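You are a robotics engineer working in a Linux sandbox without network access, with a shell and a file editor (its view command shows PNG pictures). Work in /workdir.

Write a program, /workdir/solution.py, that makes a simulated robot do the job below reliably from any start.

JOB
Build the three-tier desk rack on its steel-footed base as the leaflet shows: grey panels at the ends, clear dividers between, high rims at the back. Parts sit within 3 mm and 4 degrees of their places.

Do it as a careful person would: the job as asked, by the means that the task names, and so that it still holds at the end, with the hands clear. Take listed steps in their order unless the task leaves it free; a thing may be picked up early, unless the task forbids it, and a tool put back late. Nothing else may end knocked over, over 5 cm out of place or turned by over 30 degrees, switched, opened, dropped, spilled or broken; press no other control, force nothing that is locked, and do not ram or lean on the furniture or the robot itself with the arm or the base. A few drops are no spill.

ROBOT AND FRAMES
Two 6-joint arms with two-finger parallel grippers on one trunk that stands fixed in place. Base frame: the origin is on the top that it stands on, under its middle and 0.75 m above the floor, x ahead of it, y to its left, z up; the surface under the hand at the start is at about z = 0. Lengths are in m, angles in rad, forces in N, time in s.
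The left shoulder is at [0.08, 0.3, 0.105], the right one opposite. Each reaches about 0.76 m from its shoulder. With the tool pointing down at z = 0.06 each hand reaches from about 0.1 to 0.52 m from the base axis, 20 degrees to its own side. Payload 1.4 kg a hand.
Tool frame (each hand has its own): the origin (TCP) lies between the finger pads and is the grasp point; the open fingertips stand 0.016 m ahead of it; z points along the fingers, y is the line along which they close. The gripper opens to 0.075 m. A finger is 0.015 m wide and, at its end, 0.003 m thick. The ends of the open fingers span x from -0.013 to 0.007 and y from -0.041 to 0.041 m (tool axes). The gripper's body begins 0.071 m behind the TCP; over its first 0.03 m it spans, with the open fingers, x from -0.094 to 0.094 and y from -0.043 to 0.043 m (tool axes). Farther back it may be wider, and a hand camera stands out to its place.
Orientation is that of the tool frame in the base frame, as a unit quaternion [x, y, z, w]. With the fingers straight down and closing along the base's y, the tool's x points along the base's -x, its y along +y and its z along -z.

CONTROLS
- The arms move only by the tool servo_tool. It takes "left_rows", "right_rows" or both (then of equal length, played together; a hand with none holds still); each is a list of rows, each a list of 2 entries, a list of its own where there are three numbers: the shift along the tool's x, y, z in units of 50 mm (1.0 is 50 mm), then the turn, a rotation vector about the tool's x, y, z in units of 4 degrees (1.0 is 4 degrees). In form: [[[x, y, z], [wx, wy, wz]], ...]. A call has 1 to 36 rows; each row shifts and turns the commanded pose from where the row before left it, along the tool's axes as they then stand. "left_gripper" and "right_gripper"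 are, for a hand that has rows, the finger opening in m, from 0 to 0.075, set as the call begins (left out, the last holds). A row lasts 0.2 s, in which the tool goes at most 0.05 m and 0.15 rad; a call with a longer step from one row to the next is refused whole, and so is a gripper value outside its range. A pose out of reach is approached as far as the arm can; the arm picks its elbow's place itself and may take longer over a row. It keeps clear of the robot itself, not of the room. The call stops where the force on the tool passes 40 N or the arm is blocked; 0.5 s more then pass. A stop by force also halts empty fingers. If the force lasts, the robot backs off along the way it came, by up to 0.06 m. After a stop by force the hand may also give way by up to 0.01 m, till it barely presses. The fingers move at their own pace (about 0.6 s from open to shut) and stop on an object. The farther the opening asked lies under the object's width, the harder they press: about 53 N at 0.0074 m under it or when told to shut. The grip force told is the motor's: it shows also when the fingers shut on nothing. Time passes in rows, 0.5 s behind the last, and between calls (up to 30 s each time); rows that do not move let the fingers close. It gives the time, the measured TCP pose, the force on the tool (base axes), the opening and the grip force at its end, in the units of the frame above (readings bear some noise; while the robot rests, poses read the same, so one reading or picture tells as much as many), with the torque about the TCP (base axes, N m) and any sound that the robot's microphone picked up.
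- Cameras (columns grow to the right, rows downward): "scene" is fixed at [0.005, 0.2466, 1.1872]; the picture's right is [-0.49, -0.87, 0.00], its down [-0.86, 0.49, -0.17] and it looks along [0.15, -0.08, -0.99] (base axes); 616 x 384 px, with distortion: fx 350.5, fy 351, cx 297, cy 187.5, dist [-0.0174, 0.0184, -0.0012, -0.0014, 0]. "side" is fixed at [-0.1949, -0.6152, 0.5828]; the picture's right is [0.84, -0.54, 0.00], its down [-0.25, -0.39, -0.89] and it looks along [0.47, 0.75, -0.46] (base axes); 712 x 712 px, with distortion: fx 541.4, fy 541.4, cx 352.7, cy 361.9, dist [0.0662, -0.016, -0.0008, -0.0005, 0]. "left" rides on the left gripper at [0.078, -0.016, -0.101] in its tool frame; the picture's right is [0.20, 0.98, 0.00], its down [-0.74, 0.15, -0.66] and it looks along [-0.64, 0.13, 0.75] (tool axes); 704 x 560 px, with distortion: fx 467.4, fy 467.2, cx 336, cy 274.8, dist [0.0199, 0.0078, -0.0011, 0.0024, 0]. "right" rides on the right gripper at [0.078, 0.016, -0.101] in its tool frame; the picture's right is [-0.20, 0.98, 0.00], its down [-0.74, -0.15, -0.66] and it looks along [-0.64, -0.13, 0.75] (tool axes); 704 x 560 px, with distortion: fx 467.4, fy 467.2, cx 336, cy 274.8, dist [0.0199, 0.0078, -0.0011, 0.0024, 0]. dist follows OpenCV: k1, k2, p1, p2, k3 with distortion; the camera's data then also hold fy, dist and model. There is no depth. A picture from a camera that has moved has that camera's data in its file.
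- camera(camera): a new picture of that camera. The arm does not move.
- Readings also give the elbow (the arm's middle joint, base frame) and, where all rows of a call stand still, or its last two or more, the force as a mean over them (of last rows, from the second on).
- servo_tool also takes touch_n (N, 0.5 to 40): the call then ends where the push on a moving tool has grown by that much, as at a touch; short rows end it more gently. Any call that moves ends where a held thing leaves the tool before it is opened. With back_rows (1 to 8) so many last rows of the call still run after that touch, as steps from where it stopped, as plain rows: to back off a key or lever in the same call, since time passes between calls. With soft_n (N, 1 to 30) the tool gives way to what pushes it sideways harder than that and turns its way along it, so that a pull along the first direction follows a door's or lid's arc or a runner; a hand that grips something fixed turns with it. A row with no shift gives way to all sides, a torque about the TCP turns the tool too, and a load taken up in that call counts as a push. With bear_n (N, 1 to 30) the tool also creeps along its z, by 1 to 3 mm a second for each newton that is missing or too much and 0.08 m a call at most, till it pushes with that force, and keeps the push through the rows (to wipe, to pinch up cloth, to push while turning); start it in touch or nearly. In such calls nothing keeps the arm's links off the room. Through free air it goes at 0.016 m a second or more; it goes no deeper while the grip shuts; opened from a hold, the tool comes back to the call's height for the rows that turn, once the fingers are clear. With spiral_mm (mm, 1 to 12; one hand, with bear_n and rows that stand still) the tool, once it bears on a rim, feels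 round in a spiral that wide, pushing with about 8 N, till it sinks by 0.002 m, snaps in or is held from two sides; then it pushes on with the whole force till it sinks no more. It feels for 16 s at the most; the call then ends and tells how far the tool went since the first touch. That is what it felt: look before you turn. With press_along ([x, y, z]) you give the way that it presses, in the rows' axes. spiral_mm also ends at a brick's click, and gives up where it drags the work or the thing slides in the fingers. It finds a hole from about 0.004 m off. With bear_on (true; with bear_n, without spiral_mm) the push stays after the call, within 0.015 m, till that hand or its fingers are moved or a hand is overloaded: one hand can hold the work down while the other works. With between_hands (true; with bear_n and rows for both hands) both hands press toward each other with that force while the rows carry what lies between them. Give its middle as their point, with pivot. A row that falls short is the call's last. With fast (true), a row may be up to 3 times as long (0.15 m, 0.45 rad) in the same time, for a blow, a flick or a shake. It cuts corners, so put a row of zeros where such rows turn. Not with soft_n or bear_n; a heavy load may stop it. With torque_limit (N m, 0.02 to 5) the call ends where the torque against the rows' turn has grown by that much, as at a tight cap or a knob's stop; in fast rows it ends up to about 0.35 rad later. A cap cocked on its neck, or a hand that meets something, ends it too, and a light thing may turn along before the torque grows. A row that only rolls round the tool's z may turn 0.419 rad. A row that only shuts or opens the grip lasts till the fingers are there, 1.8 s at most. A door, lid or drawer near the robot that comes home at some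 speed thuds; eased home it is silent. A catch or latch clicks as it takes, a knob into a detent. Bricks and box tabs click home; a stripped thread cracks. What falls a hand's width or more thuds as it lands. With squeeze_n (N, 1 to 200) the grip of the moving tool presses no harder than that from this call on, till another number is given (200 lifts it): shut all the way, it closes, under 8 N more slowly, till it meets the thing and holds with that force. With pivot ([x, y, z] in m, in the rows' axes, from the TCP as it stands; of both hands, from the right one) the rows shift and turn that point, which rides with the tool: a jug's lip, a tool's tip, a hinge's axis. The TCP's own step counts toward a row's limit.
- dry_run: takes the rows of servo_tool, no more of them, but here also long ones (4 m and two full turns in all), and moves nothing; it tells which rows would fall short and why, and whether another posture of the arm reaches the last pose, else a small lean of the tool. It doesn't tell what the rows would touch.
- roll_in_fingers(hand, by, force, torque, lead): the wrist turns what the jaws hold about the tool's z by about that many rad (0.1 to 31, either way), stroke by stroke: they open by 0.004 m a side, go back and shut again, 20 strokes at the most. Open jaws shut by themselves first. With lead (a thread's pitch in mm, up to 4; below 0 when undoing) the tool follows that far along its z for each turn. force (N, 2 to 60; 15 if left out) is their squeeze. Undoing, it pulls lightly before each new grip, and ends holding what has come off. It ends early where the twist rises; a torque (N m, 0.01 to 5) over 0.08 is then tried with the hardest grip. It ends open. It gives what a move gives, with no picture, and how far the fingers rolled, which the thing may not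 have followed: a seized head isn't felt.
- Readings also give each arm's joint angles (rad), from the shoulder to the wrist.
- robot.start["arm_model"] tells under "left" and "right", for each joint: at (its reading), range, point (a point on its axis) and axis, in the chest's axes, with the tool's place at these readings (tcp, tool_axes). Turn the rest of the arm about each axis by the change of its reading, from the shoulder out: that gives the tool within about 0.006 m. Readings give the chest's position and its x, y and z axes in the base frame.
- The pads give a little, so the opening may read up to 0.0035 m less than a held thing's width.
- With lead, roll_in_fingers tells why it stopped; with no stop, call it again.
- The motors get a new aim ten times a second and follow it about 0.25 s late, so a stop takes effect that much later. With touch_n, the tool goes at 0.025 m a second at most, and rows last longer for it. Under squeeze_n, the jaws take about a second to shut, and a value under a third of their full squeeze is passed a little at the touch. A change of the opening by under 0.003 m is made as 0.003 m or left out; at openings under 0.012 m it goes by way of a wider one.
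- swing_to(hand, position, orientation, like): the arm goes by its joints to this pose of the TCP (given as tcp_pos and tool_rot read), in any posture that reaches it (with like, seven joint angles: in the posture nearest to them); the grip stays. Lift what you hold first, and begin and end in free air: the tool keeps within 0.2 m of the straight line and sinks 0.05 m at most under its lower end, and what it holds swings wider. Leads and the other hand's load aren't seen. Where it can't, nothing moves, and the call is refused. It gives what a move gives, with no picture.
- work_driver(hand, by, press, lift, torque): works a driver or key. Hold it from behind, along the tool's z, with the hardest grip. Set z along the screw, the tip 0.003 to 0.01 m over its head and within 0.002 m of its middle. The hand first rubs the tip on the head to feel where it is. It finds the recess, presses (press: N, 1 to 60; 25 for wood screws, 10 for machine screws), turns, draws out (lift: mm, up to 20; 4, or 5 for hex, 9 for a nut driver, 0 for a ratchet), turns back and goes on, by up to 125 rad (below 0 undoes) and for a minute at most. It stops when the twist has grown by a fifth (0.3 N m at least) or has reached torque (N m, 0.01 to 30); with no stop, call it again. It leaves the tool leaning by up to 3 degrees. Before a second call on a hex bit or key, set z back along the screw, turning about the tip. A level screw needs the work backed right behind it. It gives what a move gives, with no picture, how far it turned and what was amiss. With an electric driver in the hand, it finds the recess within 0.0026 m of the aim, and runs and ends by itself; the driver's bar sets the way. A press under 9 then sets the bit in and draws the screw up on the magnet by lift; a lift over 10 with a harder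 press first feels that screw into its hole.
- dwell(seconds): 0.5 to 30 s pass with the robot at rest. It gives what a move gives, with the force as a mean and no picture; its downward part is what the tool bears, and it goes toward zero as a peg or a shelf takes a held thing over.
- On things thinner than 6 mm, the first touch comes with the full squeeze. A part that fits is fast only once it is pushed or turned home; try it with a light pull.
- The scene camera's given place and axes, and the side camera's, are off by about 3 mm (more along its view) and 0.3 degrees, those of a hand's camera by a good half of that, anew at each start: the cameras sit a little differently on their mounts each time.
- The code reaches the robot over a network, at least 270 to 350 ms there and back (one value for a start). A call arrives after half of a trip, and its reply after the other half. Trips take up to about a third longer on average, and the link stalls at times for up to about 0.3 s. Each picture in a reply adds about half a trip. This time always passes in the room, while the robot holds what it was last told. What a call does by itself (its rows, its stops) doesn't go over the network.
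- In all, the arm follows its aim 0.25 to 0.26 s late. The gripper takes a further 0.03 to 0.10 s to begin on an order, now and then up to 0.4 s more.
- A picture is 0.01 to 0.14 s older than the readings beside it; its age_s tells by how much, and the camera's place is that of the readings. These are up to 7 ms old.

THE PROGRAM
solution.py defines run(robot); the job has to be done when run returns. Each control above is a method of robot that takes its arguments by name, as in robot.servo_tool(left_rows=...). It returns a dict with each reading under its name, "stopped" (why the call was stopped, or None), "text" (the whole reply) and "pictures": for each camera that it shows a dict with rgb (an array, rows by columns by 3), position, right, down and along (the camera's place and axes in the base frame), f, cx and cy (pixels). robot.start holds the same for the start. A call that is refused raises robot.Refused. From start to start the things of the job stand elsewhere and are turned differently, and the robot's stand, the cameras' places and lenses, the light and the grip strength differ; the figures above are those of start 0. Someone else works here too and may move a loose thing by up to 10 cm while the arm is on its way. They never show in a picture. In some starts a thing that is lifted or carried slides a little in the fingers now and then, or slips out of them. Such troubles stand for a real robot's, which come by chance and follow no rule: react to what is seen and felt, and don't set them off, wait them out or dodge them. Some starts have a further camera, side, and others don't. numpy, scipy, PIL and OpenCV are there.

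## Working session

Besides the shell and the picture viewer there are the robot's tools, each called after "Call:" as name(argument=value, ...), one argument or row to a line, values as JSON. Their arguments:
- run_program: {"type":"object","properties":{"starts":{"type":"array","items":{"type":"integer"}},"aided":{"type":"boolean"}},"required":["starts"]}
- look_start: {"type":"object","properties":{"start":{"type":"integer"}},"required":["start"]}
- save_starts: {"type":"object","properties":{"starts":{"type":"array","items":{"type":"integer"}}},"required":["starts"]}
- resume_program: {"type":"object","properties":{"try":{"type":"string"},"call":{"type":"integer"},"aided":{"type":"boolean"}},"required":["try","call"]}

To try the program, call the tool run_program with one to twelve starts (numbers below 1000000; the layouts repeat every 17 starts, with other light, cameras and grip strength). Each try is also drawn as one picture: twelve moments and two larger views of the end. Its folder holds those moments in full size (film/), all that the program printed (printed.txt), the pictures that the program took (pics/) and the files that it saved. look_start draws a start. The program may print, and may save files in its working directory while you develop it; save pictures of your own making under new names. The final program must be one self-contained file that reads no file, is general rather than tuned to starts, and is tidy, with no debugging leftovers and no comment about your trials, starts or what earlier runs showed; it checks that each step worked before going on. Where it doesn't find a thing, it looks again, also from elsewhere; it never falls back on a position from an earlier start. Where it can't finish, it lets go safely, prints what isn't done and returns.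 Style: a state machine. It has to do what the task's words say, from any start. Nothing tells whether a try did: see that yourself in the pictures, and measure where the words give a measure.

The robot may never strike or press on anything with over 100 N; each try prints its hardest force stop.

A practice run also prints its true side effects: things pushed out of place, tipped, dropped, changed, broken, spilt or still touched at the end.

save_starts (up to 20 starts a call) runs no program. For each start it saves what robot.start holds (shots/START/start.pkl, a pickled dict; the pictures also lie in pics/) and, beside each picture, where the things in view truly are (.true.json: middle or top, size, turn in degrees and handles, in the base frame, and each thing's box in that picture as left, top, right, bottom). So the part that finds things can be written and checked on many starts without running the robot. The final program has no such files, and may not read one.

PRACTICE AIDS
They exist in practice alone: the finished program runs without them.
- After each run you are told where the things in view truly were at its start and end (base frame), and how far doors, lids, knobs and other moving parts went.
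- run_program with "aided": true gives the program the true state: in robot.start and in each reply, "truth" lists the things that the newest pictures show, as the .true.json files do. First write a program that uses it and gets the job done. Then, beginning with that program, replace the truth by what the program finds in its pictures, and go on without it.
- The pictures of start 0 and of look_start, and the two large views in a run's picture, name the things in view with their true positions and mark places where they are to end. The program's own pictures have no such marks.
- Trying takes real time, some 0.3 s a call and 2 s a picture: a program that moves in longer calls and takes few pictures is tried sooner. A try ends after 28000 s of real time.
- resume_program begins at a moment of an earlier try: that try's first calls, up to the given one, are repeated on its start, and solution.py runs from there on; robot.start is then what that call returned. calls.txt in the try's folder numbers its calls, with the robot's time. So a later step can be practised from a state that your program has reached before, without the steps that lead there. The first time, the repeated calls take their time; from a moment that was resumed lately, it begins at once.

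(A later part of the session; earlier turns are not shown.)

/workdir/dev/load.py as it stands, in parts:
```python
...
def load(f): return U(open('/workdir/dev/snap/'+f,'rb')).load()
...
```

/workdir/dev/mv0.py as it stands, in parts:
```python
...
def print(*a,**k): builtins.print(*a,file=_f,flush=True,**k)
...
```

```bash
cd /workdir; cat src/h_survey.py src/d_world.py; cat dev/plainreplay.py dev/build.sh
```

```text
# ---------------------------------------------------------------- finding things anywhere

CELL = 0.006
GRID = np.stack(np.meshgrid(np.arange(-0.1, 0.85, CELL), np.arange(-0.85, 1, CELL),
                            indexing="ij"), -1)


def patch(x, y, z=0.0):
    """Points that fill a level rectangle, given as two ranges."""
    axes = [np.linspace(*span, int(1.5 * (span[1] - span[0]) / CELL) + 1) for span in (x, y)]
    return np.array([(u, v, z) for u in axes[0] for v in axes[1]])


def ring(x, y, width, z=0.0):
    points = patch((-x - width, x + width), (-y - width, y + width), z)
    return points[(abs(points[:, :2]) > [x, y]).any(1)]


def card_line(x, z):
    y = -0.096 + 0.156 * z / 0.265
    return patch(x, (y - 0.004, y + 0.004), z)


def card_sides(z):
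    return np.vstack([card_line((-0.25, -0.22), z), card_line((0.22, 0.25), z)])


SIGNS = {
    SHELF: [("black", patch((-0.146, 0.146), (-0.048, 0.048), 0.03), 0.5),
            ("bare", ring(0.155, 0.057, 0.018, 0.03), -0.5)],
    HOLDER: [("bare", np.vstack([patch((x - 0.002, x + 0.002), (-0.042, 0.042), z)
                                 for x in HOLDER_SLOTS / 1000]), 0.25) for z in (0.03, 0.1)]
    + [("bare", ring(0.118, 0.05, 0.025, z), -0.25) for z in (0.03, 0.1)],
    LEAFLET: [("bare", patch((-0.2, 0.2), (-0.094, -0.07)), 0.2),
              ("bare", patch((-0.2, 0.2), (-0.125, -0.1)), -0.2)]
    + [sign for z in (0.03, 0.1, 0.24) for sign in (("pale", card_line((-0.205, 0.205), z), 0.1),
                                                    ("pale", card_sides(z), -0.1))],
}
LEDGE = np.vstack([patch((-0.15, 0.15), (y, y)) for y in (-0.0555, 0.0555)]
                  + [patch((x, x), (-0.05, 0.05)) for x in (-0.1535, 0.1535)])
PANEL_RIM = patch((-0.001, 0.001), (-0.04, 0.04), 0.049)
PANEL_FACE = carry(about(Y, np.pi / 2), patch((-0.036, 0.018), (-0.034, 0.034)))


def sample(picture, image, points):
    """An image's values where some points of the room show, and whether they do."""
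    seen = carry(inv(picture.eye), points)
    return picture.lookup(image, picture.project(seen)), picture.shows(seen)


def tones(picture):
    """For each pixel, from -1 to 1: how unlike the table top it is in colour, and how black."""
    blurred = cv2.GaussianBlur(picture.log, (0, 0), 3 if picture.name in SIDES else 0.5)
    both = np.dstack([blurred[..., 0] - blurred[..., 2], blurred.mean(2)])
    values, shown = sample(picture, both, patch((0, 0.55), (-0.4, 0.6)))
    values = values[shown] if shown.sum() > 50 else both.reshape(-1, 2)
    warmth, light = np.median(values[values[:, 0] >= np.percentile(values[:, 0], 75)], 0)
    unlike, black = 0.55 - both[..., 0] / warmth, light - both[..., 1] - 0.5
    return np.clip(np.dstack([unlike, black]) / 0.2, -1, 1)


def cell_gaps(solids, height):
    dots = np.dstack([GRID, np.tile([height, 0], GRID.shape[:2] + (1,))])
    return box_gaps(dots[..., None, :], solids)


def cells_within(points, margin):
    return ((GRID > points.min(0) - margin) & (GRID < points.max(0) + margin)).all(2)


def shrunk(cells, by):
    return cv2.erode(np.uint8(cells), np.ones((2 * by + 1,) * 2))


class Chart:
    """Maps of the table from above, at several heights, fused from many pictures."""

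    def __init__(self):
        self.open = cell_gaps([(FOOT_PLATES, np.eye(4))], 0) > 0.005
        self.views = {points[0, 2]: [] for signs in SIGNS.values() for _, points, _ in signs}
        self.scores = {}

    def add(self, picture):
        image, self.scores = tones(picture), {}
        for height, views in self.views.items():
            points = np.dstack([GRID, np.full(self.open.shape, height)])
            values, shown = sample(picture, image, points)
            views.append((np.float16(values), shown & self.open))

    def layer(self, height, tone):
        """A cell is empty if any picture shows the table through it, and 0 if none shows it."""
        values, shown = map(np.array, zip(*self.views[height]))
        bare = np.where(shown, values[..., 0], 1).min(0) * shown.any(0)
        black = (values[..., 1] * shown).sum(0) / np.maximum(shown.sum(0), 1)
        return np.float32(np.minimum(bare, {"bare": 1, "black": black, "pale": 0.5 - black}[tone]))

    def own_table(self):
        """Cells in the span of those bare patches that reach in between the arms."""
        _, patches = cv2.connectedComponents(shrunk(self.layer(0, "bare") < 0, 2))
        between = patches[(abs(GRID[..., 1]) < ROOTS["left"][1, 3]) & (patches > 0)]
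        return cells_within(GRID[np.isin(patches, between) | ~self.open], 0)

    def table_top(self, sure):
        """Points well within the bare table top, not far beyond some that surely lie over it."""
        values, shown = map(np.array, zip(*self.views[0]))
        bare = ((values[..., 0] < 0) & shown).sum(0) >= np.maximum(0.75 * shown.sum(0), 2)
        return GRID[self.own_table() & cells_within(sure, 0.06) & (shrunk(bare, 7) > 0)]

    def match(self, signs, yaws):
        """For each heading and cell: how well the signs of a shape fit there."""
        total = np.zeros((len(yaws), *self.open.shape), np.float32)
        for tone, points, weight in signs:
            layer = self.layer(points[0, 2], tone)
            for scores, yaw in zip(total, yaws):
                cells = np.round(carry(about(Z, yaw), points)[:, :2] / CELL).astype(int)
                reach = abs(cells).max()
                kernel = np.zeros((2 * reach + 1,) * 2, np.float32)
                np.add.at(kernel, tuple((cells + reach).T), weight / len(points))
                scores += cv2.filter2D(layer, -1, kernel, borderType=cv2.BORDER_CONSTANT)
        return total

    def candidates(self, shape, others):
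        """Likely poses of a shape on the table, away from other things; the best one first."""
        shape = SHELF if shape is BASE else shape
        if shape not in self.scores:
            yaws = np.arange(-180, 180 if shape is LEAFLET else 0, 3) * DEG
            scores = self.match(SIGNS[shape], yaws)
            self.scores[shape] = scores.max(0), yaws[scores.argmax(0)]
        scores, yaws = self.scores[shape]
        solids = [(other.shape.boxes, other.where()) for other in others]
        scores = scores * self.own_table() * (cell_gaps(solids, 0.015) > 0.035)
        least = max(0.25, scores.max() - 0.2)
        peaks = scores >= np.maximum(cv2.dilate(scores, np.ones((5, 5))), least)
        return [frame(np.r_[GRID[peaks][i], 0], yaws[peaks][i] * Z)
                for i in np.argsort(-scores[peaks])]


def values_on(picture, image, thing, points):
    """An image's values at those of some points of a thing that nothing hides."""
    points = carry(thing.where(), points)
    values, shown = sample(picture, image, points)
    for screen in thing.world.things:
        if screen is not thing or thing.shape is not PANEL:
            back = inv(screen.where())
            shown &= ~blocked((back @ picture.eye)[:3, 3], carry(back, points), screen.shape.boxes,
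                              shrink=-0.0015)
    return list(values[shown])


def lightness(picture, panels):
    """For each panel: how much lighter than the others its rim and its face look, if they show."""
    image, shades = picture.log.mean(2), {panel: [] for panel in panels}
    for points in (PANEL_RIM, PANEL_FACE):
        values = {panel: values_on(picture, image, panel, points) for panel in panels}
        light = {panel: np.median(seen) for panel, seen in values.items() if len(seen) > 3}
        if len(light) >= len(panels) - 1:
            for panel, value in light.items():
                shades[panel].append(value - np.median(list(light.values())))
    return shades


# ---------------------------------------------------------------- what is believed

class Trouble(Exception):
    """A step did not go as planned."""


class Thing:
    """Something with a pose relative to a parent: another thing, an arm or (None) the room."""

    def __init__(self, world, name, shape, pose, sigma, parent=None):
        self.world, self.name, self.shape = world, name, shape
        self.slot, self.grey = world.enlist(self, 6), None
        self.put(pose, sigma, parent)

    def put(self, pose, sigma, parent=None):
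        self.pose, self.parent = pose, parent
        self.world.reset(self.slot, sigma)

    def loosen(self, sigma, pivot=np.eye(4)):
        """Allows for an unseen motion, along and about the axes of a pivot in the thing's frame."""
        self.world.covariance[self.slot, self.slot] += spread_of(sigma, pivot)

    def corners(self):
        low, high = self.shape.boxes[:, 0].min(0), self.shape.boxes[:, 1].max(0)
        return np.array(list(itertools.product(*zip(low, high))))

    def nudge(self, change):
        self.pose = self.pose @ untwist(change)

    def where(self):
        return self.parent.where() @ self.pose if self.parent else self.pose

    def sensitivity(self):
        """The twist of this thing in the base frame for a change of the filter's state."""
        rates = self.parent.sensitivity() if self.parent else np.zeros((6, self.world.size))
        rates[:, self.slot] = adjoint(self.where())
        return rates

    def move_under(self, parent, sigma):
        """Gives the thing another parent and leaves it where it is."""
        self.put(inv(parent.where()) @ self.where() if parent else self.where(), sigma, parent)

    def rest(self):
        """Takes it as known that the thing stands level on what is under it."""
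        level = self.world.level(self.pose[None, :3, 3])[0] if self.shape is SHELF else 0
        height = self.pose[2, 3] + self.corners()[0, 2] - level
        miss = np.r_[-height, np.cross(Z, self.pose[2, :3])[:2]]
        scale = np.array([1, 0.2, 0.2])
        rates = np.eye(self.world.size)[self.slot][2:5]
        self.world.narrow(rates * scale[:, None], 0.0004, miss * scale)

    def root(self):
        return self.parent.root() if isinstance(self.parent, Thing) else self

    def family(self):
        return [self] + [member for thing in self.world.parts if thing.parent is self
                         for member in thing.family()]


class World:
    """The Kalman filter over all things, cameras and arms."""

    def __init__(self, robot):
        self.robot, self.rng = robot, np.random.default_rng(0)
        self.covariance, self.size, self.members = np.zeros((0, 0)), 0, []
        self.parts, self.lost, self.table_top = [], [], np.zeros((0, 2))
        self.arms = {side: Arm(self, side) for side in SIDES}
        self.cameras = {}
        for name, data in robot.start["pictures"].items():
            arm = self.arms.get(name)
            pose, sigma = ((arm.mount, sigmas([1.5, 1.5, 2], 0.2)) if arm else
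                           (camera_pose(data), sigmas([3, 3, 8], 0.35)))
            self.cameras[name] = Thing(self, name, None, pose, sigma, arm)

    @property
    def things(self):
        """The parts whose places are known."""
        missing = [member for thing in self.lost for member in thing.family()]
        return [thing for thing in self.parts if thing not in missing]

    def level(self, points, inset=0.0, gone=()):
        """Height of the table under some points or, over the holder once it is empty, of that."""
        heights = np.zeros(len(points))
        for holder in self.things:
            if holder.shape is HOLDER and set(holder.family()[1:]) <= set(gone):
                local, top = carry(inv(holder.where()), points), holder.corners()[-1]
                heights[(abs(local) < top - inset)[:, :2].all(1)] = top[2]
        return heights

    def enlist(self, member, count):
        self.covariance = np.pad(self.covariance, (0, count))
        self.members.append(member)
        self.size += count
        return slice(self.size - count, self.size)

    def reset(self, slot, sigma):
        self.covariance[slot, :] = self.covariance[:, slot] = 0
        self.covariance[slot, slot] = np.diag(sigma ** 2)

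    def correct(self, change):
        self.covariance = (self.covariance + self.covariance.T) / 2
        for member in self.members:
            member.nudge(change[member.slot])

    def narrow(self, rates, sigma, miss=(0, 0, 0)):
        """Takes it as known, give or take sigma, what three functions of the errors come to."""
        spread = self.covariance @ rates.T
        gain = spread @ inv(rates @ spread + sigma ** 2 * np.eye(3))
        self.covariance -= gain @ spread.T
        self.correct(gain @ miss)

    def add(self, *arguments):
        self.parts.append(Thing(self, *arguments))
        return self.parts[-1]

    def picture(self, name):
        picture = Picture(name, self.robot.camera(camera=name)["pictures"][name])
        if name in self.arms:
            arm = self.arms[name]
            arm.moved_to(solve_joints(arm.nominal, picture.given_pose @ inv(arm.mount)))
        self.cover(picture, self.cameras[name].where())
        return picture

    def cover(self, picture, eye, alone=False):
        hulls, spheres, picture.eye = [], [POLE_BALLS], eye
        for side, arm in self.arms.items():
            spheres.append(arm.balls(arm.joints()))
            if side == picture.name:
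                back, mirror = inv(self.cameras[side].pose), [1, 1 if side == "left" else -1, 1]
                hulls = [carry(back, hull * mirror) for hull in finger_hulls(arm.width)]
                spheres[-1] = spheres[-1][:BALLS_TO_ELBOW - 2]
        picture.cover(hulls, place_balls(inv(eye), np.vstack(spheres)[:0 if alone else None]))

    def staging(self, eye, things):
        """For an Outline of some things: their shapes, the first one's pose, all other shapes."""
        at = things[0].where()
        parts = [(thing.shape, inv(at) @ thing.where()) for thing in things]
        screens = [(other.shape, inv(eye) @ other.where())
                   for other in self.things if other not in things]
        return parts, inv(eye) @ at, screens

    def fit(self, picture, things, slack=None):
        """Fits things, as one rigid body with the first, to a picture."""
        camera, lead = self.cameras[picture.name], things[0]
        parts, guess, screens = self.staging(camera.where(), things)
        rates = adjoint(inv(lead.where())) @ (lead.sensitivity() - camera.sensitivity())
        ray = inv(guess)[:3, 3]
        pixel = norm(ray) / picture.focus[0]
        noise = np.diag(sigmas(0.2 + 0.5 * norm(ray), 0.1 + 100 * pixel) ** 2) * len(things)
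        noise[:3, :3] += np.outer(ray, ray) * (0.003 ** 2 + (3 * pixel) ** 2)
        if slack is not None:
            noise += spread_of(*slack)
        covariance = rates @ self.covariance @ rates.T + noise
        fit = Fit(picture, parts, guess, covariance, screens, self.rng)
        fit.rates = rates
        return fit

    def accept(self, fit):
        gain = self.covariance @ fit.rates.T @ fit.prior
        self.covariance -= gain @ (inv(fit.prior) - inv(fit.prior + fit.information)) @ gain.T
        self.correct(gain @ twist(inv(fit.guess) @ fit.pose))

    def see(self, picture, things, slack=None):
        """Fits things and learns from it; with slack, (sigma, pivot), they may have shifted."""
        fit = self.fit(picture, things)
        if slack is not None and fit.score < 0.75:
            wide = self.fit(picture, things, slack)
            if wide.found() and wide.score > fit.score and wide.support > 1.1 * fit.support + 10:
                things[0].loosen(*slack)
                fit = wide
        if fit.found():
            self.accept(fit)
        return fit

    def bear_on(self, picture):
        """Finds a camera's bearings from all things on the table at once."""
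        things = [thing for thing in self.things if not isinstance(thing.parent, Arm)]
        if things:
            fit = self.fit(picture, things, (sigmas(4, 0.7), np.eye(4)))
            if fit.found() and fit.score > 0.52:
                self.accept(fit)

    def doubt(self, thing, other):
        """Standard deviations, along a thing's axes, of its corners as seen from another thing."""
        rates = adjoint(inv(thing.where())) @ (thing.sensitivity() - other.sensitivity())
        rates = np.array([adjoint(frame(-corner))[:3] for corner in thing.corners()]) @ rates
        return np.sqrt(((rates @ self.covariance) * rates).sum(2).max(0))
# replays survey + identify of a plain try from its pictures alone
import pickle,sys,os,json,glob
os.chdir('/workdir/dev')
exec(open(sys.argv[1]).read())
d,n,last=sys.argv[2],sys.argv[3],int(sys.argv[4])
class Over(BaseException): pass
class R:
    Refused=type('Refused',(Exception,),{})
    start=pickle.load(open('/workdir/shots/%s/start.pkl'%n,'rb'))
    files=[f for f in sorted(glob.glob('/workdir/runs/%s/pics/*.png'%d)) if '/000_' not in f and int(os.path.basename(f)[:3])<=last];k=0
    def next(s):
        if s.k>=len(s.files): raise Over
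        return os.path.basename(s.files[s.k])[4:-4]
    def camera(s,camera):
        assert s.next()==camera,(s.files[s.k],camera)
        f=s.files[s.k];s.k+=1;log('PIC',os.path.basename(f))
        return dict(pictures={camera:dict(json.load(open(f[:-3]+'json')),rgb=cv2.imread(f)[:,:,::-1].copy())},text='')
r=R();b=Builder(Spy(r));w=b.world
def go_lookout(arm,pan):
    arm.moved_to(arm.as_read(lookout(arm,pan)));return r.next() in(arm.side,'scene')
Eyes.watch=lambda self,*a,**k:w.arms.get(r.next())
_vo=values_on
def values_on(p,i,t,pts):
    v=_vo(p,i,t,pts)
    if pts is LEDGE: log('   ledge',len(v),np.mean(v or 0).round(2),'at',t.where()[:3,3].round(3),round(heading(t.where())/DEG))
    return v
try: b.survey();b.identify()
except Over: print('over')
#!/bin/sh
# build.sh extra files...  -> solution.py
cd /workdir; cat src/[a-z]_*.py "$@" > solution.py; python -c "import ast;ast.parse(open('/workdir/solution.py').read())"
```

View /workdir/runs/034_start355/film.png

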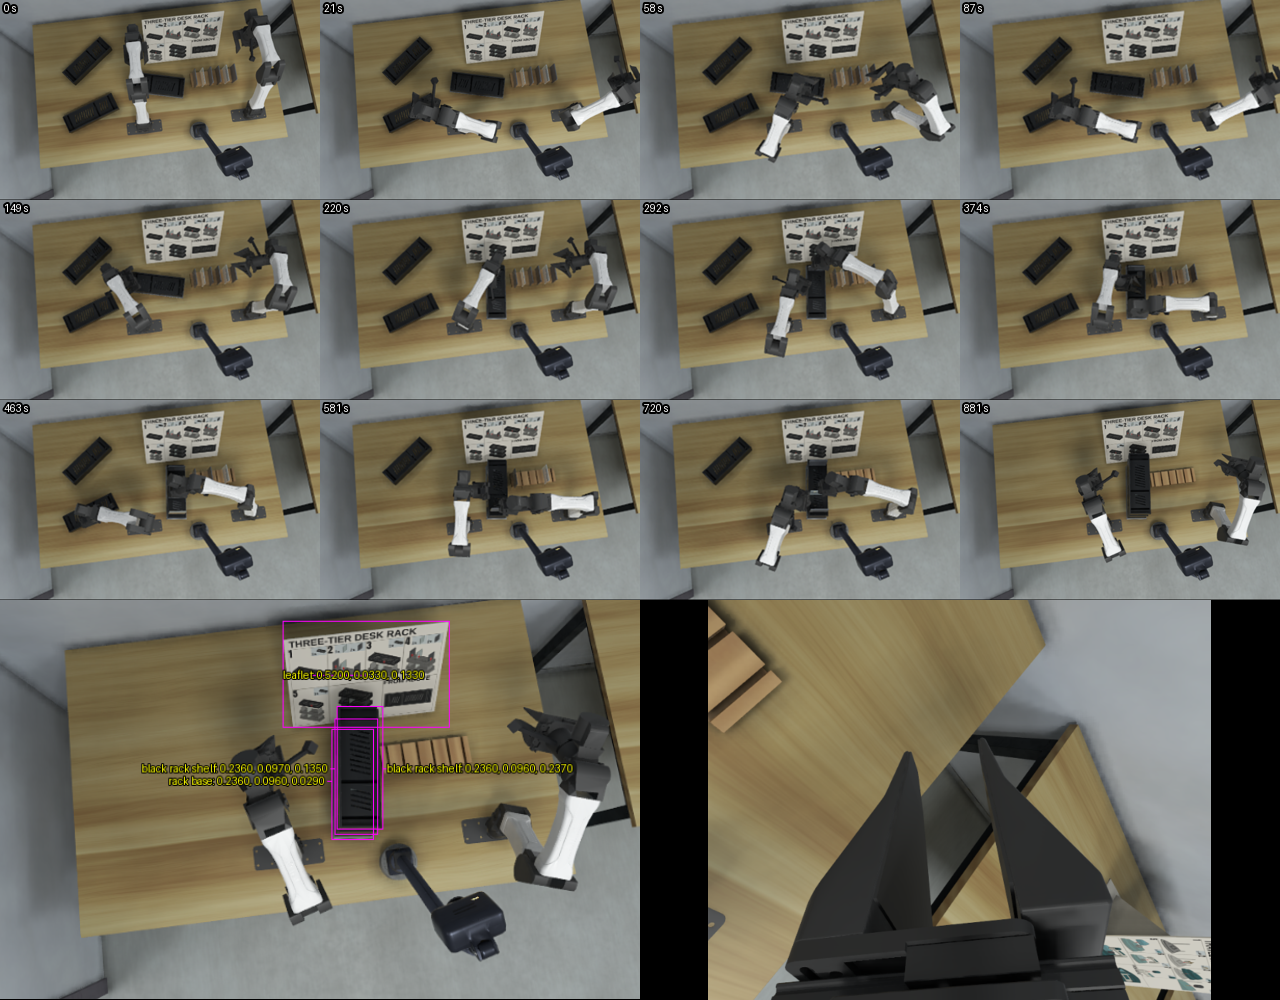

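Call:
save_starts(
  starts=[355],
)

```text
shots/355: start.pkl, pics/000_scene.true.json, pics/000_right.true.json, pics/000_left.true.json, pics/000_side.true.json
```

```bash
cd /workdir; cat dev/dbg.py dev/dbg2.py dev/sonly.py; ls runs/034_start355/pics/*.png | head -40; python - <<'E'
import json
for t in json.load(open('/workdir/shots/355/pics/000_scene.true.json')): print(t)
E
```

```text
# ======================== development only
import pickle, time, os, sys, builtins
np.set_printoptions(precision=4, suppress=True, linewidth=200)
_log = open("log.txt", "w") if os.path.basename(os.getcwd()) not in ("dev", "workdir") else None
_t0 = time.time()
def log(*a): builtins.print(*a, file=_log, flush=True)
def mmdeg(v): return "[%s | %s]" % (" ".join("%5.1f" % x for x in v[:3] * 1000), " ".join("%5.2f" % x for x in v[3:] / DEG))
class Spy:
    def __init__(s, robot): s.robot, s.start, s.Refused, s.n, s.rec, s.truth, s.time = robot, robot.start, robot.Refused, 0, [], robot.start.get("truth"), 0
    def __getattr__(s, name):
        def call(**k):
            s.n += 1
            r = getattr(s.robot, name)(**k); s.last = r
            if r.get("truth"): s.truth = r["truth"]
            s.time = r.get("time_s", s.time)
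            s.rec.append((name, k, {a: b if a != "pictures" else {n: dict(d, rgb=int(d["rgb"].sum())) for n, d in b.items()} for a, b in r.items()}))
            extra = [l for l in r["text"].split("\n") if name != "camera" and not l.startswith(("time_s", "left_", "right_", "chest", "head pan", "left joints", "right joints"))]
            if extra: log("   #%d %s |" % (s.n, name), *extra)
            return r
        return call
    def dump(s):
        if _log: pickle.dump((s.start, s.rec), open("rec.pkl", "wb"))
def draw(world, picture, tag):
    eye = world.cameras[picture.name].where()
    im = (np.clip(picture.rgb[:, :, ::-1] / 200., 0, 1) ** .6 * 255).astype(np.uint8)
    im[picture.robot_depth < 9] = im[picture.robot_depth < 9] * [1, .8, .8]
    for thing in world.things:
        o = Outline(picture, *world.staging(eye, [thing]))
        if len(o.points):
            for u, k in zip(o.pixels, o.search(1)[2]): cv2.circle(im, tuple(int(x) for x in u * 16), 9, (0, 255, 0) if k > .4 else (0, 0, 255), -1, cv2.LINE_AA, 4)
    if picture.name in SIDES: im = np.ascontiguousarray(im[::-1, ::-1])
    cv2.putText(im, "%d %s" % (world.robot.n, tag), (5, 18), 0, .6, (0, 255, 255), 2)
    os.makedirs("ov", exist_ok=True); cv2.imwrite("ov/%03d_%s.jpg" % (world.robot.n, picture.name), im, [1, 88])
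_fit = World.fit
def fit_logged(self, picture, things, *a, **k):
    t = time.time(); f = _fit(self, picture, things, *a, **k)
    if f.expected >= 8: log("   #%d fit %-5s %-10s x%d score %.2f sup %4.0f/%4.0f d %s need %.0f%s %.1fs" % (self.robot.n, picture.name, things[0].name, len(things), f.score, f.support, f.expected, mmdeg(twist(inv(f.guess) @ f.pose)), f.least_support, " wide" * bool(a), time.time() - t))
    return f
World.fit = fit_logged
_follow = Arm.follow
def follow_logged(self, path, *a, **k):
    _follow(self, path, *a, **k)
    T = self.tool(path[-1]); W = self.where(); e = twist(inv(T) @ W); e = np.r_[T[:3, :3] @ e[:3], T[:3, :3] @ e[3:]]
    r = self.world.robot.last
    log("   #%d t%.0f %s n%d at %s miss %s dq %s F %s w %.4f" % (self.world.robot.n, self.world.robot.time, self.side[0], len(path), W[:3, 3].round(4), mmdeg(e), ((self.joints() - path[-1]) * 1000).round().astype(int), r[self.side + "_contact_force"], self.width))
Arm.follow = follow_logged
_loosen = Thing.loosen
def loosen_logged(self, sigma, *a):
    if sys._getframe(1).f_code.co_name == "see": log("   ~~ wide fit taken for", self.name)
    _loosen(self, sigma, *a)
Thing.loosen = loosen_logged
def from_truth(world, truth):
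    def pose(t, z): return frame([*t["centre"][:2], z], Z * t["yaw"] * DEG)
    by = lambda n: [t for t in truth if n in t["name"]]
    s = sigmas([1, 1, .3], [.1, .1, .6])
    base = world.add("base", BASE, pose(by("base")[0], FOOT / 1000), sigmas([1, 1, 1], [.1, .1, .6]))
    shelves = [world.add("shelf%d" % i, SHELF, pose(t, 0), s) for i, t in enumerate(by("shelf"))]
    world.add("leaflet", LEAFLET, pose(by("leaflet")[0], 0), sigmas([3, 3, 2], [.5, .5, .6]))
    c = np.mean([t["centre"] for t in by("grey")], 0)
    holder = world.add("holder", HOLDER, frame([c[0], c[1], 0], -Z * np.pi / 2), s)
    panels = [world.add("panel%d" % i, PANEL, p, sigmas([.7, .7, .3], [.4, .8, .4]), holder) for i, p in enumerate(HOLDER_PLACES)]
    for i, p in enumerate(panels): p.grey = i not in (1, 4)
    return base, shelves, holder, panels
_route = route
def route(arm, goal, gaps, *a):
    t = time.time(); r = _route(arm, goal, gaps, *a)
    if r is None or len(r) > 2 or gaps.__name__ == "wary": log("   route %s %s %s corners %s gaps %s goal %s %.1fs" % (arm.side, gaps.__name__, a, None if r is None else len(r), (gaps(np.array([arm.joints(), goal])) * 1000).round(), goal.round(2), time.time() - t))
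    return r
_viewpoint = viewpoint
def viewpoint(arm, things, *a, **k):
    t = time.time(); j, c = _viewpoint(arm, things, *a, **k)
    log("   viewpoint", arm.side, [x.name for x in things][:2], "cost %.2f" % (c * 1000), None if j is None else j.round(2), "%.1fs" % (time.time() - t)); return j, c
# hooks on the state machine
B = [None]
_study = Eyes.study
def study_logged(eyes, picture, wanted=(), loose=None, ignored=None):
    r = _study(eyes, picture, wanted, loose, ignored); self = B[0]
    draw(self.world, picture, self.now + " " + " ".join(t.name for t in wanted if t)); m = self.move
    if m and m.thing in wanted:
        if isinstance(m.thing.parent, Arm) or self.now == "check":
            log("   -> off", mmdeg(twist(inv(m.target()) @ m.thing.where())), "doubt", (self.world.doubt(m.thing, m.support) * 1000).round(1) if m.support else "", "in hand", mmdeg(twist(m.thing.pose @ m.grip)) if self.now != "check" else "", "true", true_off(self))
        else: log("   -> rel", mmdeg(twist(inv(m.thing.where() @ m.grip) @ m.arm.where())), "doubt", (self.world.doubt(m.thing, m.arm) * 1000).round(1), "true", true_off(self))
    return r
Eyes.study = study_logged
def true_of(self, thing):
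    if thing.shape is HOLDER: return None
    key = {PANEL: ("panel", "divider"), SHELF: ("shelf",), BASE: ("base",)}[thing.shape]; c = carry(thing.where(), [thing.corners().mean(0)])[0]
    ts = [t for t in self.world.robot.truth or [] if any(k in t["name"] for k in key)]
    t = min(ts, key=lambda t: norm(t["centre"] - c), default=None)
    return t if t and norm(t["centre"] - c) < .04 else None
def true_off(self):
    m = self.move; a = true_of(self, m.thing)
    if not a: return None
    if not m.support or not (isinstance(m.thing.parent, Arm) or self.now == "check"): return a["centre"], a["yaw"], a["tilt"], "est", carry(m.thing.where(), [m.thing.corners().mean(0)])[0].round(3).tolist()
    b = true_of(self, m.support)
    if not b: return None
    S = frame(b["centre"], Z * b["yaw"] * DEG) @ frame(-m.support.corners().mean(0)) @ m.place
    return ((carry(inv(S), [a["centre"]])[0] - m.thing.corners().mean(0)) * 1000).round(1).tolist(), "yaw", round(float(wrap(a["yaw"] * DEG - heading(S)) / DEG), 1), "tilt", a["tilt"]
def logged_state(name):
    f = getattr(Builder, name)
    def g(self):
        B[0] = self; self.now = name; log("== %s  #%d t%.0f real %.0f" % (name, self.world.robot.n, self.world.robot.time, time.time() - _t0))
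        try: r = f(self)
        except Trouble as e: log("!! TROUBLE", e); raise
        except Exception as e: import traceback; log("!! ERROR", traceback.format_exc()); raise
        if name == "choose" and self.move and r == self.approach:
            m = self.move; T = m.target()
            log("#### move %s by %s lean %.0f grip %s q %.2f to %s %.0f on %s" % (m.thing.name, m.arm.side, lean_of(m.grip) / DEG, m.grip[:3, 3].round(3), m.quality, T[:3, 3].round(3), heading(T) / DEG, m.support and m.support.name))
        return r
    g.__name__ = name; setattr(Builder, name, g)
for _n in "begin survey identify choose approach grasp carry set_down sight align seat straighten release check finish recover give_up".split():
    if hasattr(Builder, _n): logged_state(_n)
_cand = Chart.candidates
def cand_logged(self, shape, others):
    r = _cand(self, shape, others); sc = self.scores[SHELF if shape is BASE else shape][0]
    log("   chart", {SHELF: "tray", BASE: "base", HOLDER: "holder", LEAFLET: "leaflet"}.get(shape), len(self.views[0.03]), "views", ["%.2f (%.2f %.2f %.0f)" % (sc[tuple(np.round((p[:2, 3] - GRID[0, 0]) / CELL).astype(int))], *p[:2, 3], heading(p) / DEG) for p in r[:4]])
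    return r
Chart.candidates = cand_logged
_face = Eyes.face
def face_logged(self, thing, pictures):
    r = _face(self, thing, pictures); log("   face margin %.2f heading %.0f" % (r, heading(thing.pose) / DEG)); return r
Eyes.face = face_logged
_identify = Builder.identify
def identify(self):
    r = _identify(self)
    log("   shades", [(t.name[:5], round(float(np.mean(v or 0)), 2), len(v)) for t, v in self.shades.items()])
    for t in self.trays + [self.holder, self.leaflet]: log("   found", t.name, t.where()[:3, 3].round(4), round(heading(t.where()) / DEG, 1))
    return None if SURVEY_ONLY else r
Builder.identify = identify
SURVEY_ONLY = False
def run(robot):
    import resource
    spy = Spy(robot)
    try: Builder(spy).work()
    finally: spy.dump(); log("real", time.time() - _t0, "rss", resource.getrusage(0).ru_maxrss // 1024)
SURVEY_ONLY = True
runs/034_start355/pics/000_left.png
runs/034_start355/pics/000_right.png
runs/034_start355/pics/000_scene.png
runs/034_start355/pics/000_side.png
runs/034_start355/pics/010_scene.png
runs/034_start355/pics/011_side.png
runs/034_start355/pics/016_scene.png
runs/034_start355/pics/017_side.png
runs/034_start355/pics/020_left.png
runs/034_start355/pics/023_left.png
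runs/034_start355/pics/026_left.png
runs/034_start355/pics/028_right.png
runs/034_start355/pics/031_right.png
runs/034_start355/pics/034_right.png
runs/034_start355/pics/037_left.png
runs/034_start355/pics/040_left.png
runs/034_start355/pics/044_left.png
runs/034_start355/pics/047_right.png
runs/034_start355/pics/050_left.png
runs/034_start355/pics/052_left.png
runs/034_start355/pics/054_left.png
runs/034_start355/pics/058_left.png
runs/034_start355/pics/061_left.png
runs/034_start355/pics/068_left.png
runs/034_start355/pics/070_right.png
runs/034_start355/pics/073_right.png
runs/034_start355/pics/075_right.png
runs/034_start355/pics/079_right.png
runs/034_start355/pics/083_right.png
runs/034_start355/pics/086_left.png
runs/034_start355/pics/094_right.png
runs/034_start355/pics/095_left.png
runs/034_start355/pics/099_right.png
runs/034_start355/pics/100_left.png
runs/034_start355/pics/104_right.png
runs/034_start355/pics/106_right.png
runs/034_start355/pics/109_right.png
runs/034_start355/pics/112_right.png
runs/034_start355/pics/115_right.png
runs/034_start355/pics/120_right.png
time_s
things
```

```bash
cd /workdir; cat src/[a-z]_*.py dev/dbg.py dev/dbg2.py > /tmp/soldbg.py; timeout 500 python dev/plainreplay.py /tmp/soldbg.py 034_start355 355 38 2>&1 | tail -60; tail -60 dev/log.txt
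```

```text
   chart tray 10 views ['0.95 (0.18 0.59 -72)', '0.84 (0.29 0.20 -105)']
   #10 fit scene shelf      x1 score 0.69 sup  100/ 141 d [ -0.3   1.4  -5.7 |  0.17  0.01  1.71] need 29 0.2s
   #10 fit side  shelf      x1 score 0.75 sup  103/ 126 d [ -1.0   2.5  -0.9 | -0.05 -0.02  1.56] need 33 0.2s
   #10 fit scene shelf      x1 score 0.68 sup  211/ 303 d [ -1.5   2.4  -1.2 |  0.28 -0.16  1.75] need 29 0.4s
   #10 fit side  shelf      x1 score 0.79 sup  186/ 223 d [ -1.9   3.6   1.8 | -0.02 -0.10  1.47] need 32 0.2s
   #10 fit scene shelf      x1 score 0.60 sup   85/ 140 d [  1.8  -5.7  -1.6 |  0.09 -0.01  1.54] need 29 0.2s
   #10 fit side  shelf      x1 score 0.59 sup   77/ 131 d [ -0.1  -6.4  -3.0 |  0.08  0.06 -0.68] need 33 0.2s
   #10 fit scene shelf      x1 score 0.58 sup  181/ 305 d [  2.8  -2.9   3.3 | -0.10  0.04  3.20] need 29 0.4s
   #10 fit side  shelf      x1 score 0.51 sup  127/ 237 d [  0.9  -3.9   0.6 |  0.08  0.21 -0.51] need 32 0.2s
   face margin 0.63 heading 108
   #10 fit scene shelf      x1 score 0.69 sup  100/ 141 d [ -0.3   1.4  -5.7 |  0.17  0.01  1.71] need 29 0.2s
   #10 fit side  shelf      x1 score 0.75 sup  103/ 135 d [  0.4   0.0  -0.7 | -0.05 -0.05 -0.11] need 23 0.0s
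   #10 fit scene shelf      x1 score 0.68 sup  211/ 303 d [ -0.4   0.1  -0.0 |  0.27 -0.17  0.07] need 21 0.0s
   #10 fit side  shelf      x1 score 0.79 sup  185/ 231 d [ -0.3   0.9   1.8 | -0.05 -0.07 -0.11] need 22 0.0s
   chart tray 10 views ['0.84 (0.29 0.20 -105)']
   #10 fit scene shelf      x1 score 0.54 sup  160/ 286 d [ -5.0   4.3  11.2 | -0.33  0.03  0.74] need 29 0.4s
   #10 fit side  shelf      x1 score 0.58 sup  280/ 461 d [ -6.6   4.6  12.4 | -0.11  0.38  0.77] need 34 0.4s
   #10 fit scene shelf      x1 score 0.65 sup   73/ 105 d [ -5.3   2.6  10.7 | -0.04  0.01  0.48] need 29 0.2s
   #10 fit side  shelf      x1 score 0.58 sup  233/ 387 d [ -7.3   4.9  14.0 | -0.14  0.26  0.51] need 34 0.4s
   #10 fit scene shelf      x1 score 0.64 sup  191/ 288 d [  5.6  -5.4  10.6 |  0.11 -0.02  0.64] need 29 0.4s
   #10 fit side  shelf      x1 score 0.81 sup  383/ 465 d [  4.4  -3.9   7.3 | -0.16 -0.08  0.66] need 34 0.4s
   #10 fit scene shelf      x1 score 0.70 sup   79/ 112 d [  5.5  -4.0   9.1 |  0.02 -0.02  0.86] need 29 0.2s
   #10 fit side  shelf      x1 score 0.80 sup  322/ 393 d [  4.1  -3.5   6.5 | -0.16 -0.01  0.69] need 34 0.4s
   face margin 0.60 heading -105
   #10 fit scene shelf      x1 score 0.64 sup  191/ 288 d [  5.6  -5.4  10.6 |  0.11 -0.02  0.64] need 29 0.4s
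   #10 fit side  shelf      x1 score 0.80 sup  383/ 467 d [ -0.3  -0.9   7.4 | -0.18 -0.18  0.01] need 23 0.0s
   #10 fit scene shelf      x1 score 0.70 sup   80/ 108 d [  0.4  -0.6   3.7 |  0.01 -0.01  0.02] need 21 0.0s
   #10 fit side  shelf      x1 score 0.80 sup  321/ 394 d [  0.1   0.1   0.8 | -0.13 -0.07  0.00] need 22 0.0s
   chart leaflet 10 views ['0.95 (0.52 0.03 -90)', '0.78 (0.60 0.03 93)']
   #10 fit scene leaflet    x1 score 0.91 sup   91/  95 d [ -1.3  -1.5  -8.5 |  0.18 -0.01 -0.55] need 31 0.1s
   #10 fit side  leaflet    x1 score 0.87 sup  140/ 153 d [  2.2   7.5 -10.4 |  0.29  0.13  0.07] need 24 0.0s
   #10 fit scene leaflet    x1 score 0.90 sup   90/  95 d [ -1.5  -0.8   1.3 |  0.39 -0.20 -0.08] need 22 0.0s
   #10 fit side  leaflet    x1 score 0.88 sup  101/ 110 d [ -1.7   6.3  -9.8 |  0.20  0.12 -0.05] need 23 0.0s
   chart holder 10 views ['0.46 (0.29 -0.12 -90)', '0.45 (0.29 -0.17 -90)', '0.38 (0.06 0.30 -87)', '0.38 (0.29 -0.08 -90)']
   #10 fit scene holder     x7 score 0.59 sup  121/ 202 d [  5.6   1.6  -1.0 |  0.31 -0.21 -0.02] need 29 0.7s
   #10 fit side  holder     x7 score 0.52 sup   84/ 157 d [  2.7  -1.5   3.2 |  0.07 -0.07 -0.12] need 37 0.5s
   #10 fit scene holder     x7 score 0.54 sup  121/ 175 d [-41.7   1.9  -2.0 |  0.29 -0.42 -0.02] need 29 0.7s
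   #10 fit side  holder     x7 score 0.51 sup   62/ 113 d [ -1.3  -1.0   1.8 |  0.03 -0.15  0.07] need 37 0.4s
   #10 fit scene holder     x7 score 0.26 sup   19/  62 d [-12.1  -2.5   1.4 | -0.03 -0.04 -0.76] need 30 0.4s
   #10 fit side  holder     x7 score 0.30 sup   43/ 154 d [-28.3  -6.6  -0.3 |  0.17 -0.27  1.25] need 36 0.6s
   #10 fit scene holder     x7 score 0.54 sup  121/ 199 d [ 44.3  -0.4   7.0 |  0.33  0.41  0.04] need 29 0.7s
   #10 fit side  holder     x7 score 0.47 sup   83/ 202 d [ 44.5  -1.3   2.8 |  0.07  0.03 -0.06] need 37 0.5s
   #10 fit scene holder     x7 score 0.57 sup   85/ 145 d [  0.5   0.1   6.5 |  0.32 -0.08 -2.77] need 29 0.6s
   #10 fit side  holder     x7 score 0.47 sup   62/  83 d [-43.1   0.9   2.6 |  0.02 -0.17 -2.92] need 37 0.4s
   #10 fit scene holder     x7 score 0.29 sup   21/  78 d [ 24.1   3.3   1.5 | -0.07  0.14 -0.07] need 30 0.4s
   #10 fit side  holder     x7 score 0.23 sup   22/ 110 d [ 12.7   1.9  -0.6 |  0.30  0.08  1.77] need 40 0.4s
   #10 fit scene holder     x7 score 0.59 sup  121/ 200 d [  2.8   2.1  -1.2 |  0.30 -0.22  0.00] need 29 0.7s
   #10 fit side  holder     x7 score 0.53 sup   84/ 153 d [ -0.1  -1.1   3.3 |  0.06 -0.08 -0.09] need 37 0.6s
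   #10 fit scene holder     x7 score 0.61 sup  139/ 223 d [  2.9   2.1  -2.8 |  0.21  0.02  0.13] need 29 0.8s
   #10 fit side  holder     x7 score 0.63 sup  242/ 376 d [ -2.1  -3.8   6.1 |  0.01 -0.19 -0.28] need 26 0.6s
   #10 fit scene holder     x7 score 0.59 sup  121/ 201 d [  0.4   0.4   2.6 |  0.23  0.17  0.02] need 23 0.1s
   #10 fit side  holder     x7 score 0.52 sup   84/ 152 d [ -0.8  -1.4   2.6 |  0.08 -0.11 -0.02] need 24 0.1s
== identify  #10 t0 real 54
PIC 037_left.png
   #11 fit left  shelf      x1 score 0.36 sup  410/1103 d [ -2.4  -1.6   1.5 |  0.50  0.00 -0.57] need 71 0.9s
   #11 fit left  shelf      x1 score 0.87 sup  935/1042 d [  1.5   1.8   1.8 | -0.57 -0.65 -0.04] need 71 0.7s
   face margin 0.51 heading 129
   #11 fit left  shelf      x1 score 0.87 sup  935/1042 d [  1.5   1.8   1.8 | -0.57 -0.65 -0.04] need 71 0.8s
   ledge 75 -1.0 at [0.476 0.583 0.002] 129
overtail: cannot open 'dev/log.txt' for reading: No such file or directory
```

```bash
cd /workdir; timeout 500 python dev/plainreplay.py /tmp/soldbg.py 034_start355 355 54 > /tmp/r355.txt 2>&1;  sed -n '/== identify/,$p' /tmp/r355.txt; python - <<'E'
import json
for t in json.load(open('/workdir/shots/355/pics/000_scene.true.json'))['things']: print(t)
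E
```

```text
== identify  #10 t0 real 51
PIC 037_left.png
   #11 fit left  shelf      x1 score 0.36 sup  410/1103 d [ -2.4  -1.6   1.5 |  0.50  0.00 -0.57] need 71 0.9s
   #11 fit left  shelf      x1 score 0.87 sup  935/1042 d [  1.5   1.8   1.8 | -0.57 -0.65 -0.04] need 71 0.9s
   face margin 0.51 heading 129
   #11 fit left  shelf      x1 score 0.87 sup  935/1042 d [  1.5   1.8   1.8 | -0.57 -0.65 -0.04] need 71 0.8s
   ledge 75 -1.0 at [0.476 0.583 0.002] 129
PIC 040_left.png
   #12 fit left  shelf      x1 score 0.41 sup  616/1345 d [  7.0   1.8  -0.4 | -1.43  0.86 -0.11] need 82 1.0s
   #12 fit left  shelf      x1 score 0.78 sup 1068/1360 d [ -0.1   0.5   1.1 |  0.31 -0.00 -0.02] need 82 0.9s
   face margin 0.37 heading 110
   #12 fit left  shelf      x1 score 0.78 sup 1068/1360 d [ -0.1   0.5   1.1 |  0.31 -0.00 -0.02] need 82 0.9s
   ledge 92 -0.22 at [0.174 0.588 0.005] 110
PIC 044_left.png
   #13 fit left  leaflet    x1 score 0.85 sup   42/  45 d [  3.8  -2.7   2.9 | -0.04 -0.38 -0.34] need 41 0.2s
   #13 fit left  holder     x7 score 0.72 sup   56/  77 d [  0.4  -1.4  -1.0 |  0.10 -0.25  0.02] need 25 0.2s
   #13 fit left  shelf      x1 score 0.38 sup  369/ 912 d [  5.2   4.4   1.4 |  1.23 -0.50  0.21] need 72 0.7s
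   #13 fit left  shelf      x1 score 0.90 sup 1003/1060 d [ -4.1  -2.6  -3.5 | -0.64  0.34  0.35] need 68 0.7s
   face margin 0.52 heading -104
   #13 fit left  shelf      x1 score 0.90 sup 1003/1060 d [ -4.1  -2.6  -3.5 | -0.64  0.34  0.35] need 68 0.9s
   ledge 62 0.99 at [0.282 0.201 0.008] -104
PIC 047_right.png
   #14 fit right shelf      x1 score 0.71 sup   55/  71 d [  7.2  -6.0  -6.7 |  0.07 -0.84  0.54] need 46 0.3s
   #14 fit right leaflet    x1 score 0.80 sup   38/  42 d [ -7.3  -5.0   0.1 |  0.35 -0.26  0.09] need 33 0.1s
   #14 fit right holder     x7 score 0.74 sup  707/ 946 d [  0.7   0.5   1.2 | -0.99 -0.03 -0.02] need 69 1.1s
   #14 fit right holder     x7 score 0.65 sup  562/ 856 d [  0.2   0.4   0.9 | -0.98  0.06  0.00] need 67 1.0s
   #14 fit right holder     x7 score 0.62 sup  581/ 913 d [  0.5   0.6   1.1 | -0.90  0.04 -0.09] need 72 1.0s
   #14 fit right holder     x7 score 0.74 sup  706/ 946 d [ -0.7  -0.5   1.2 |  0.99  0.03 -0.02] need 69 1.3s
   #14 fit right holder     x7 score 0.74 sup  707/ 946 d [  0.7   0.5   1.2 | -0.99 -0.03 -0.02] need 69 1.0s
   face margin 0.00 heading 90
   #14 fit right holder     x7 score 0.74 sup  706/ 946 d [ -0.7  -0.5   1.2 |  0.99  0.03 -0.02] need 69 0.9s
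   #14 fit right holder     x7 score 0.74 sup  706/ 946 d [ -0.7  -0.5   1.2 |  0.99  0.03 -0.02] need 82 wide 1.0s
   shades [('shelf', -1.0, 75), ('shelf', -0.22, 92), ('base', 0.99, 62), ('holde', 0.0, 0), ('clear', 0.31, 2), ('clear', 0.32, 2), ('grey ', -0.18, 2), ('grey ', -0.34, 2), ('grey ', 0.21, 2), ('grey ', -0.22, 2)]
   found shelf [ 0.4768  0.5836 -0.    ] 128.8
   found shelf [0.173  0.5873 0.0002] 109.7
   found base [0.2833 0.1999 0.0078] -104.1
   found holder [ 0.2897 -0.1273  0.0018] 89.8
   found leaflet [0.5184 0.031  0.0002] -90.7
{'name': 'rack base', 'centre': [0.288, 0.197, 0.029], 'size': [0.31, 0.114, 0.058], 'yaw': -104.0, 'tilt': 0, 'foot_top_z': [0.0, 0.058], 'box': [256, 140, 356, 189]}
{'name': 'grey end panel', 'centre': [0.293, -0.015, 0.055], 'size': [0.006, 0.091, 0.098], 'yaw': -90.0, 'tilt': 0, 'foot_top_z': [0.006, 0.104], 'box': [370, 132, 380, 169]}
{'name': 'clear rack divider', 'centre': [0.293, -0.059, 0.055], 'size': [0.006, 0.091, 0.098], 'yaw': -90.0, 'tilt': 0, 'foot_top_z': [0.006, 0.104], 'box': [384, 130, 396, 166]}
{'name': 'grey end panel', 'centre': [0.293, -0.103, 0.055], 'size': [0.006, 0.091, 0.098], 'yaw': -90.0, 'tilt': 0, 'foot_top_z': [0.006, 0.104], 'box': [398, 127, 412, 166]}
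{'name': 'black rack shelf', 'centre': [0.176, 0.587, 0.025], 'size': [0.3, 0.104, 0.05], 'yaw': 110.0, 'tilt': 0, 'foot_top_z': [0.0, 0.05], 'box': [121, 178, 230, 257]}
{'name': 'grey end panel', 'centre': [0.293, -0.147, 0.055], 'size': [0.006, 0.091, 0.098], 'yaw': -90.0, 'tilt': 0, 'foot_top_z': [0.006, 0.104], 'box': [412, 126, 427, 164]}
{'name': 'clear rack divider', 'centre': [0.293, -0.191, 0.055], 'size': [0.006, 0.091, 0.098], 'yaw': -90.0, 'tilt': 0, 'foot_top_z': [0.006, 0.104], 'box': [428, 125, 442, 162]}
{'name': 'grey end panel', 'centre': [0.293, -0.235, 0.055], 'size': [0.006, 0.091, 0.098], 'yaw': -90.0, 'tilt': 0, 'foot_top_z': [0.006, 0.104], 'box': [441, 122, 457, 160]}
{'name': 'black rack shelf', 'centre': [0.483, 0.583, 0.025], 'size': [0.3, 0.104, 0.05], 'yaw': 129.0, 'tilt': 0, 'foot_top_z': [0.0, 0.05], 'box': [120, 70, 217, 165]}
{'name': 'leaflet', 'centre': [0.52, 0.033, 0.133], 'size': [0.42, 0.193, 0.265], 'yaw': -90.0, 'tilt': 0, 'foot_top_z': [0.0, 0.265], 'box': [272, 20, 432, 122]}
```

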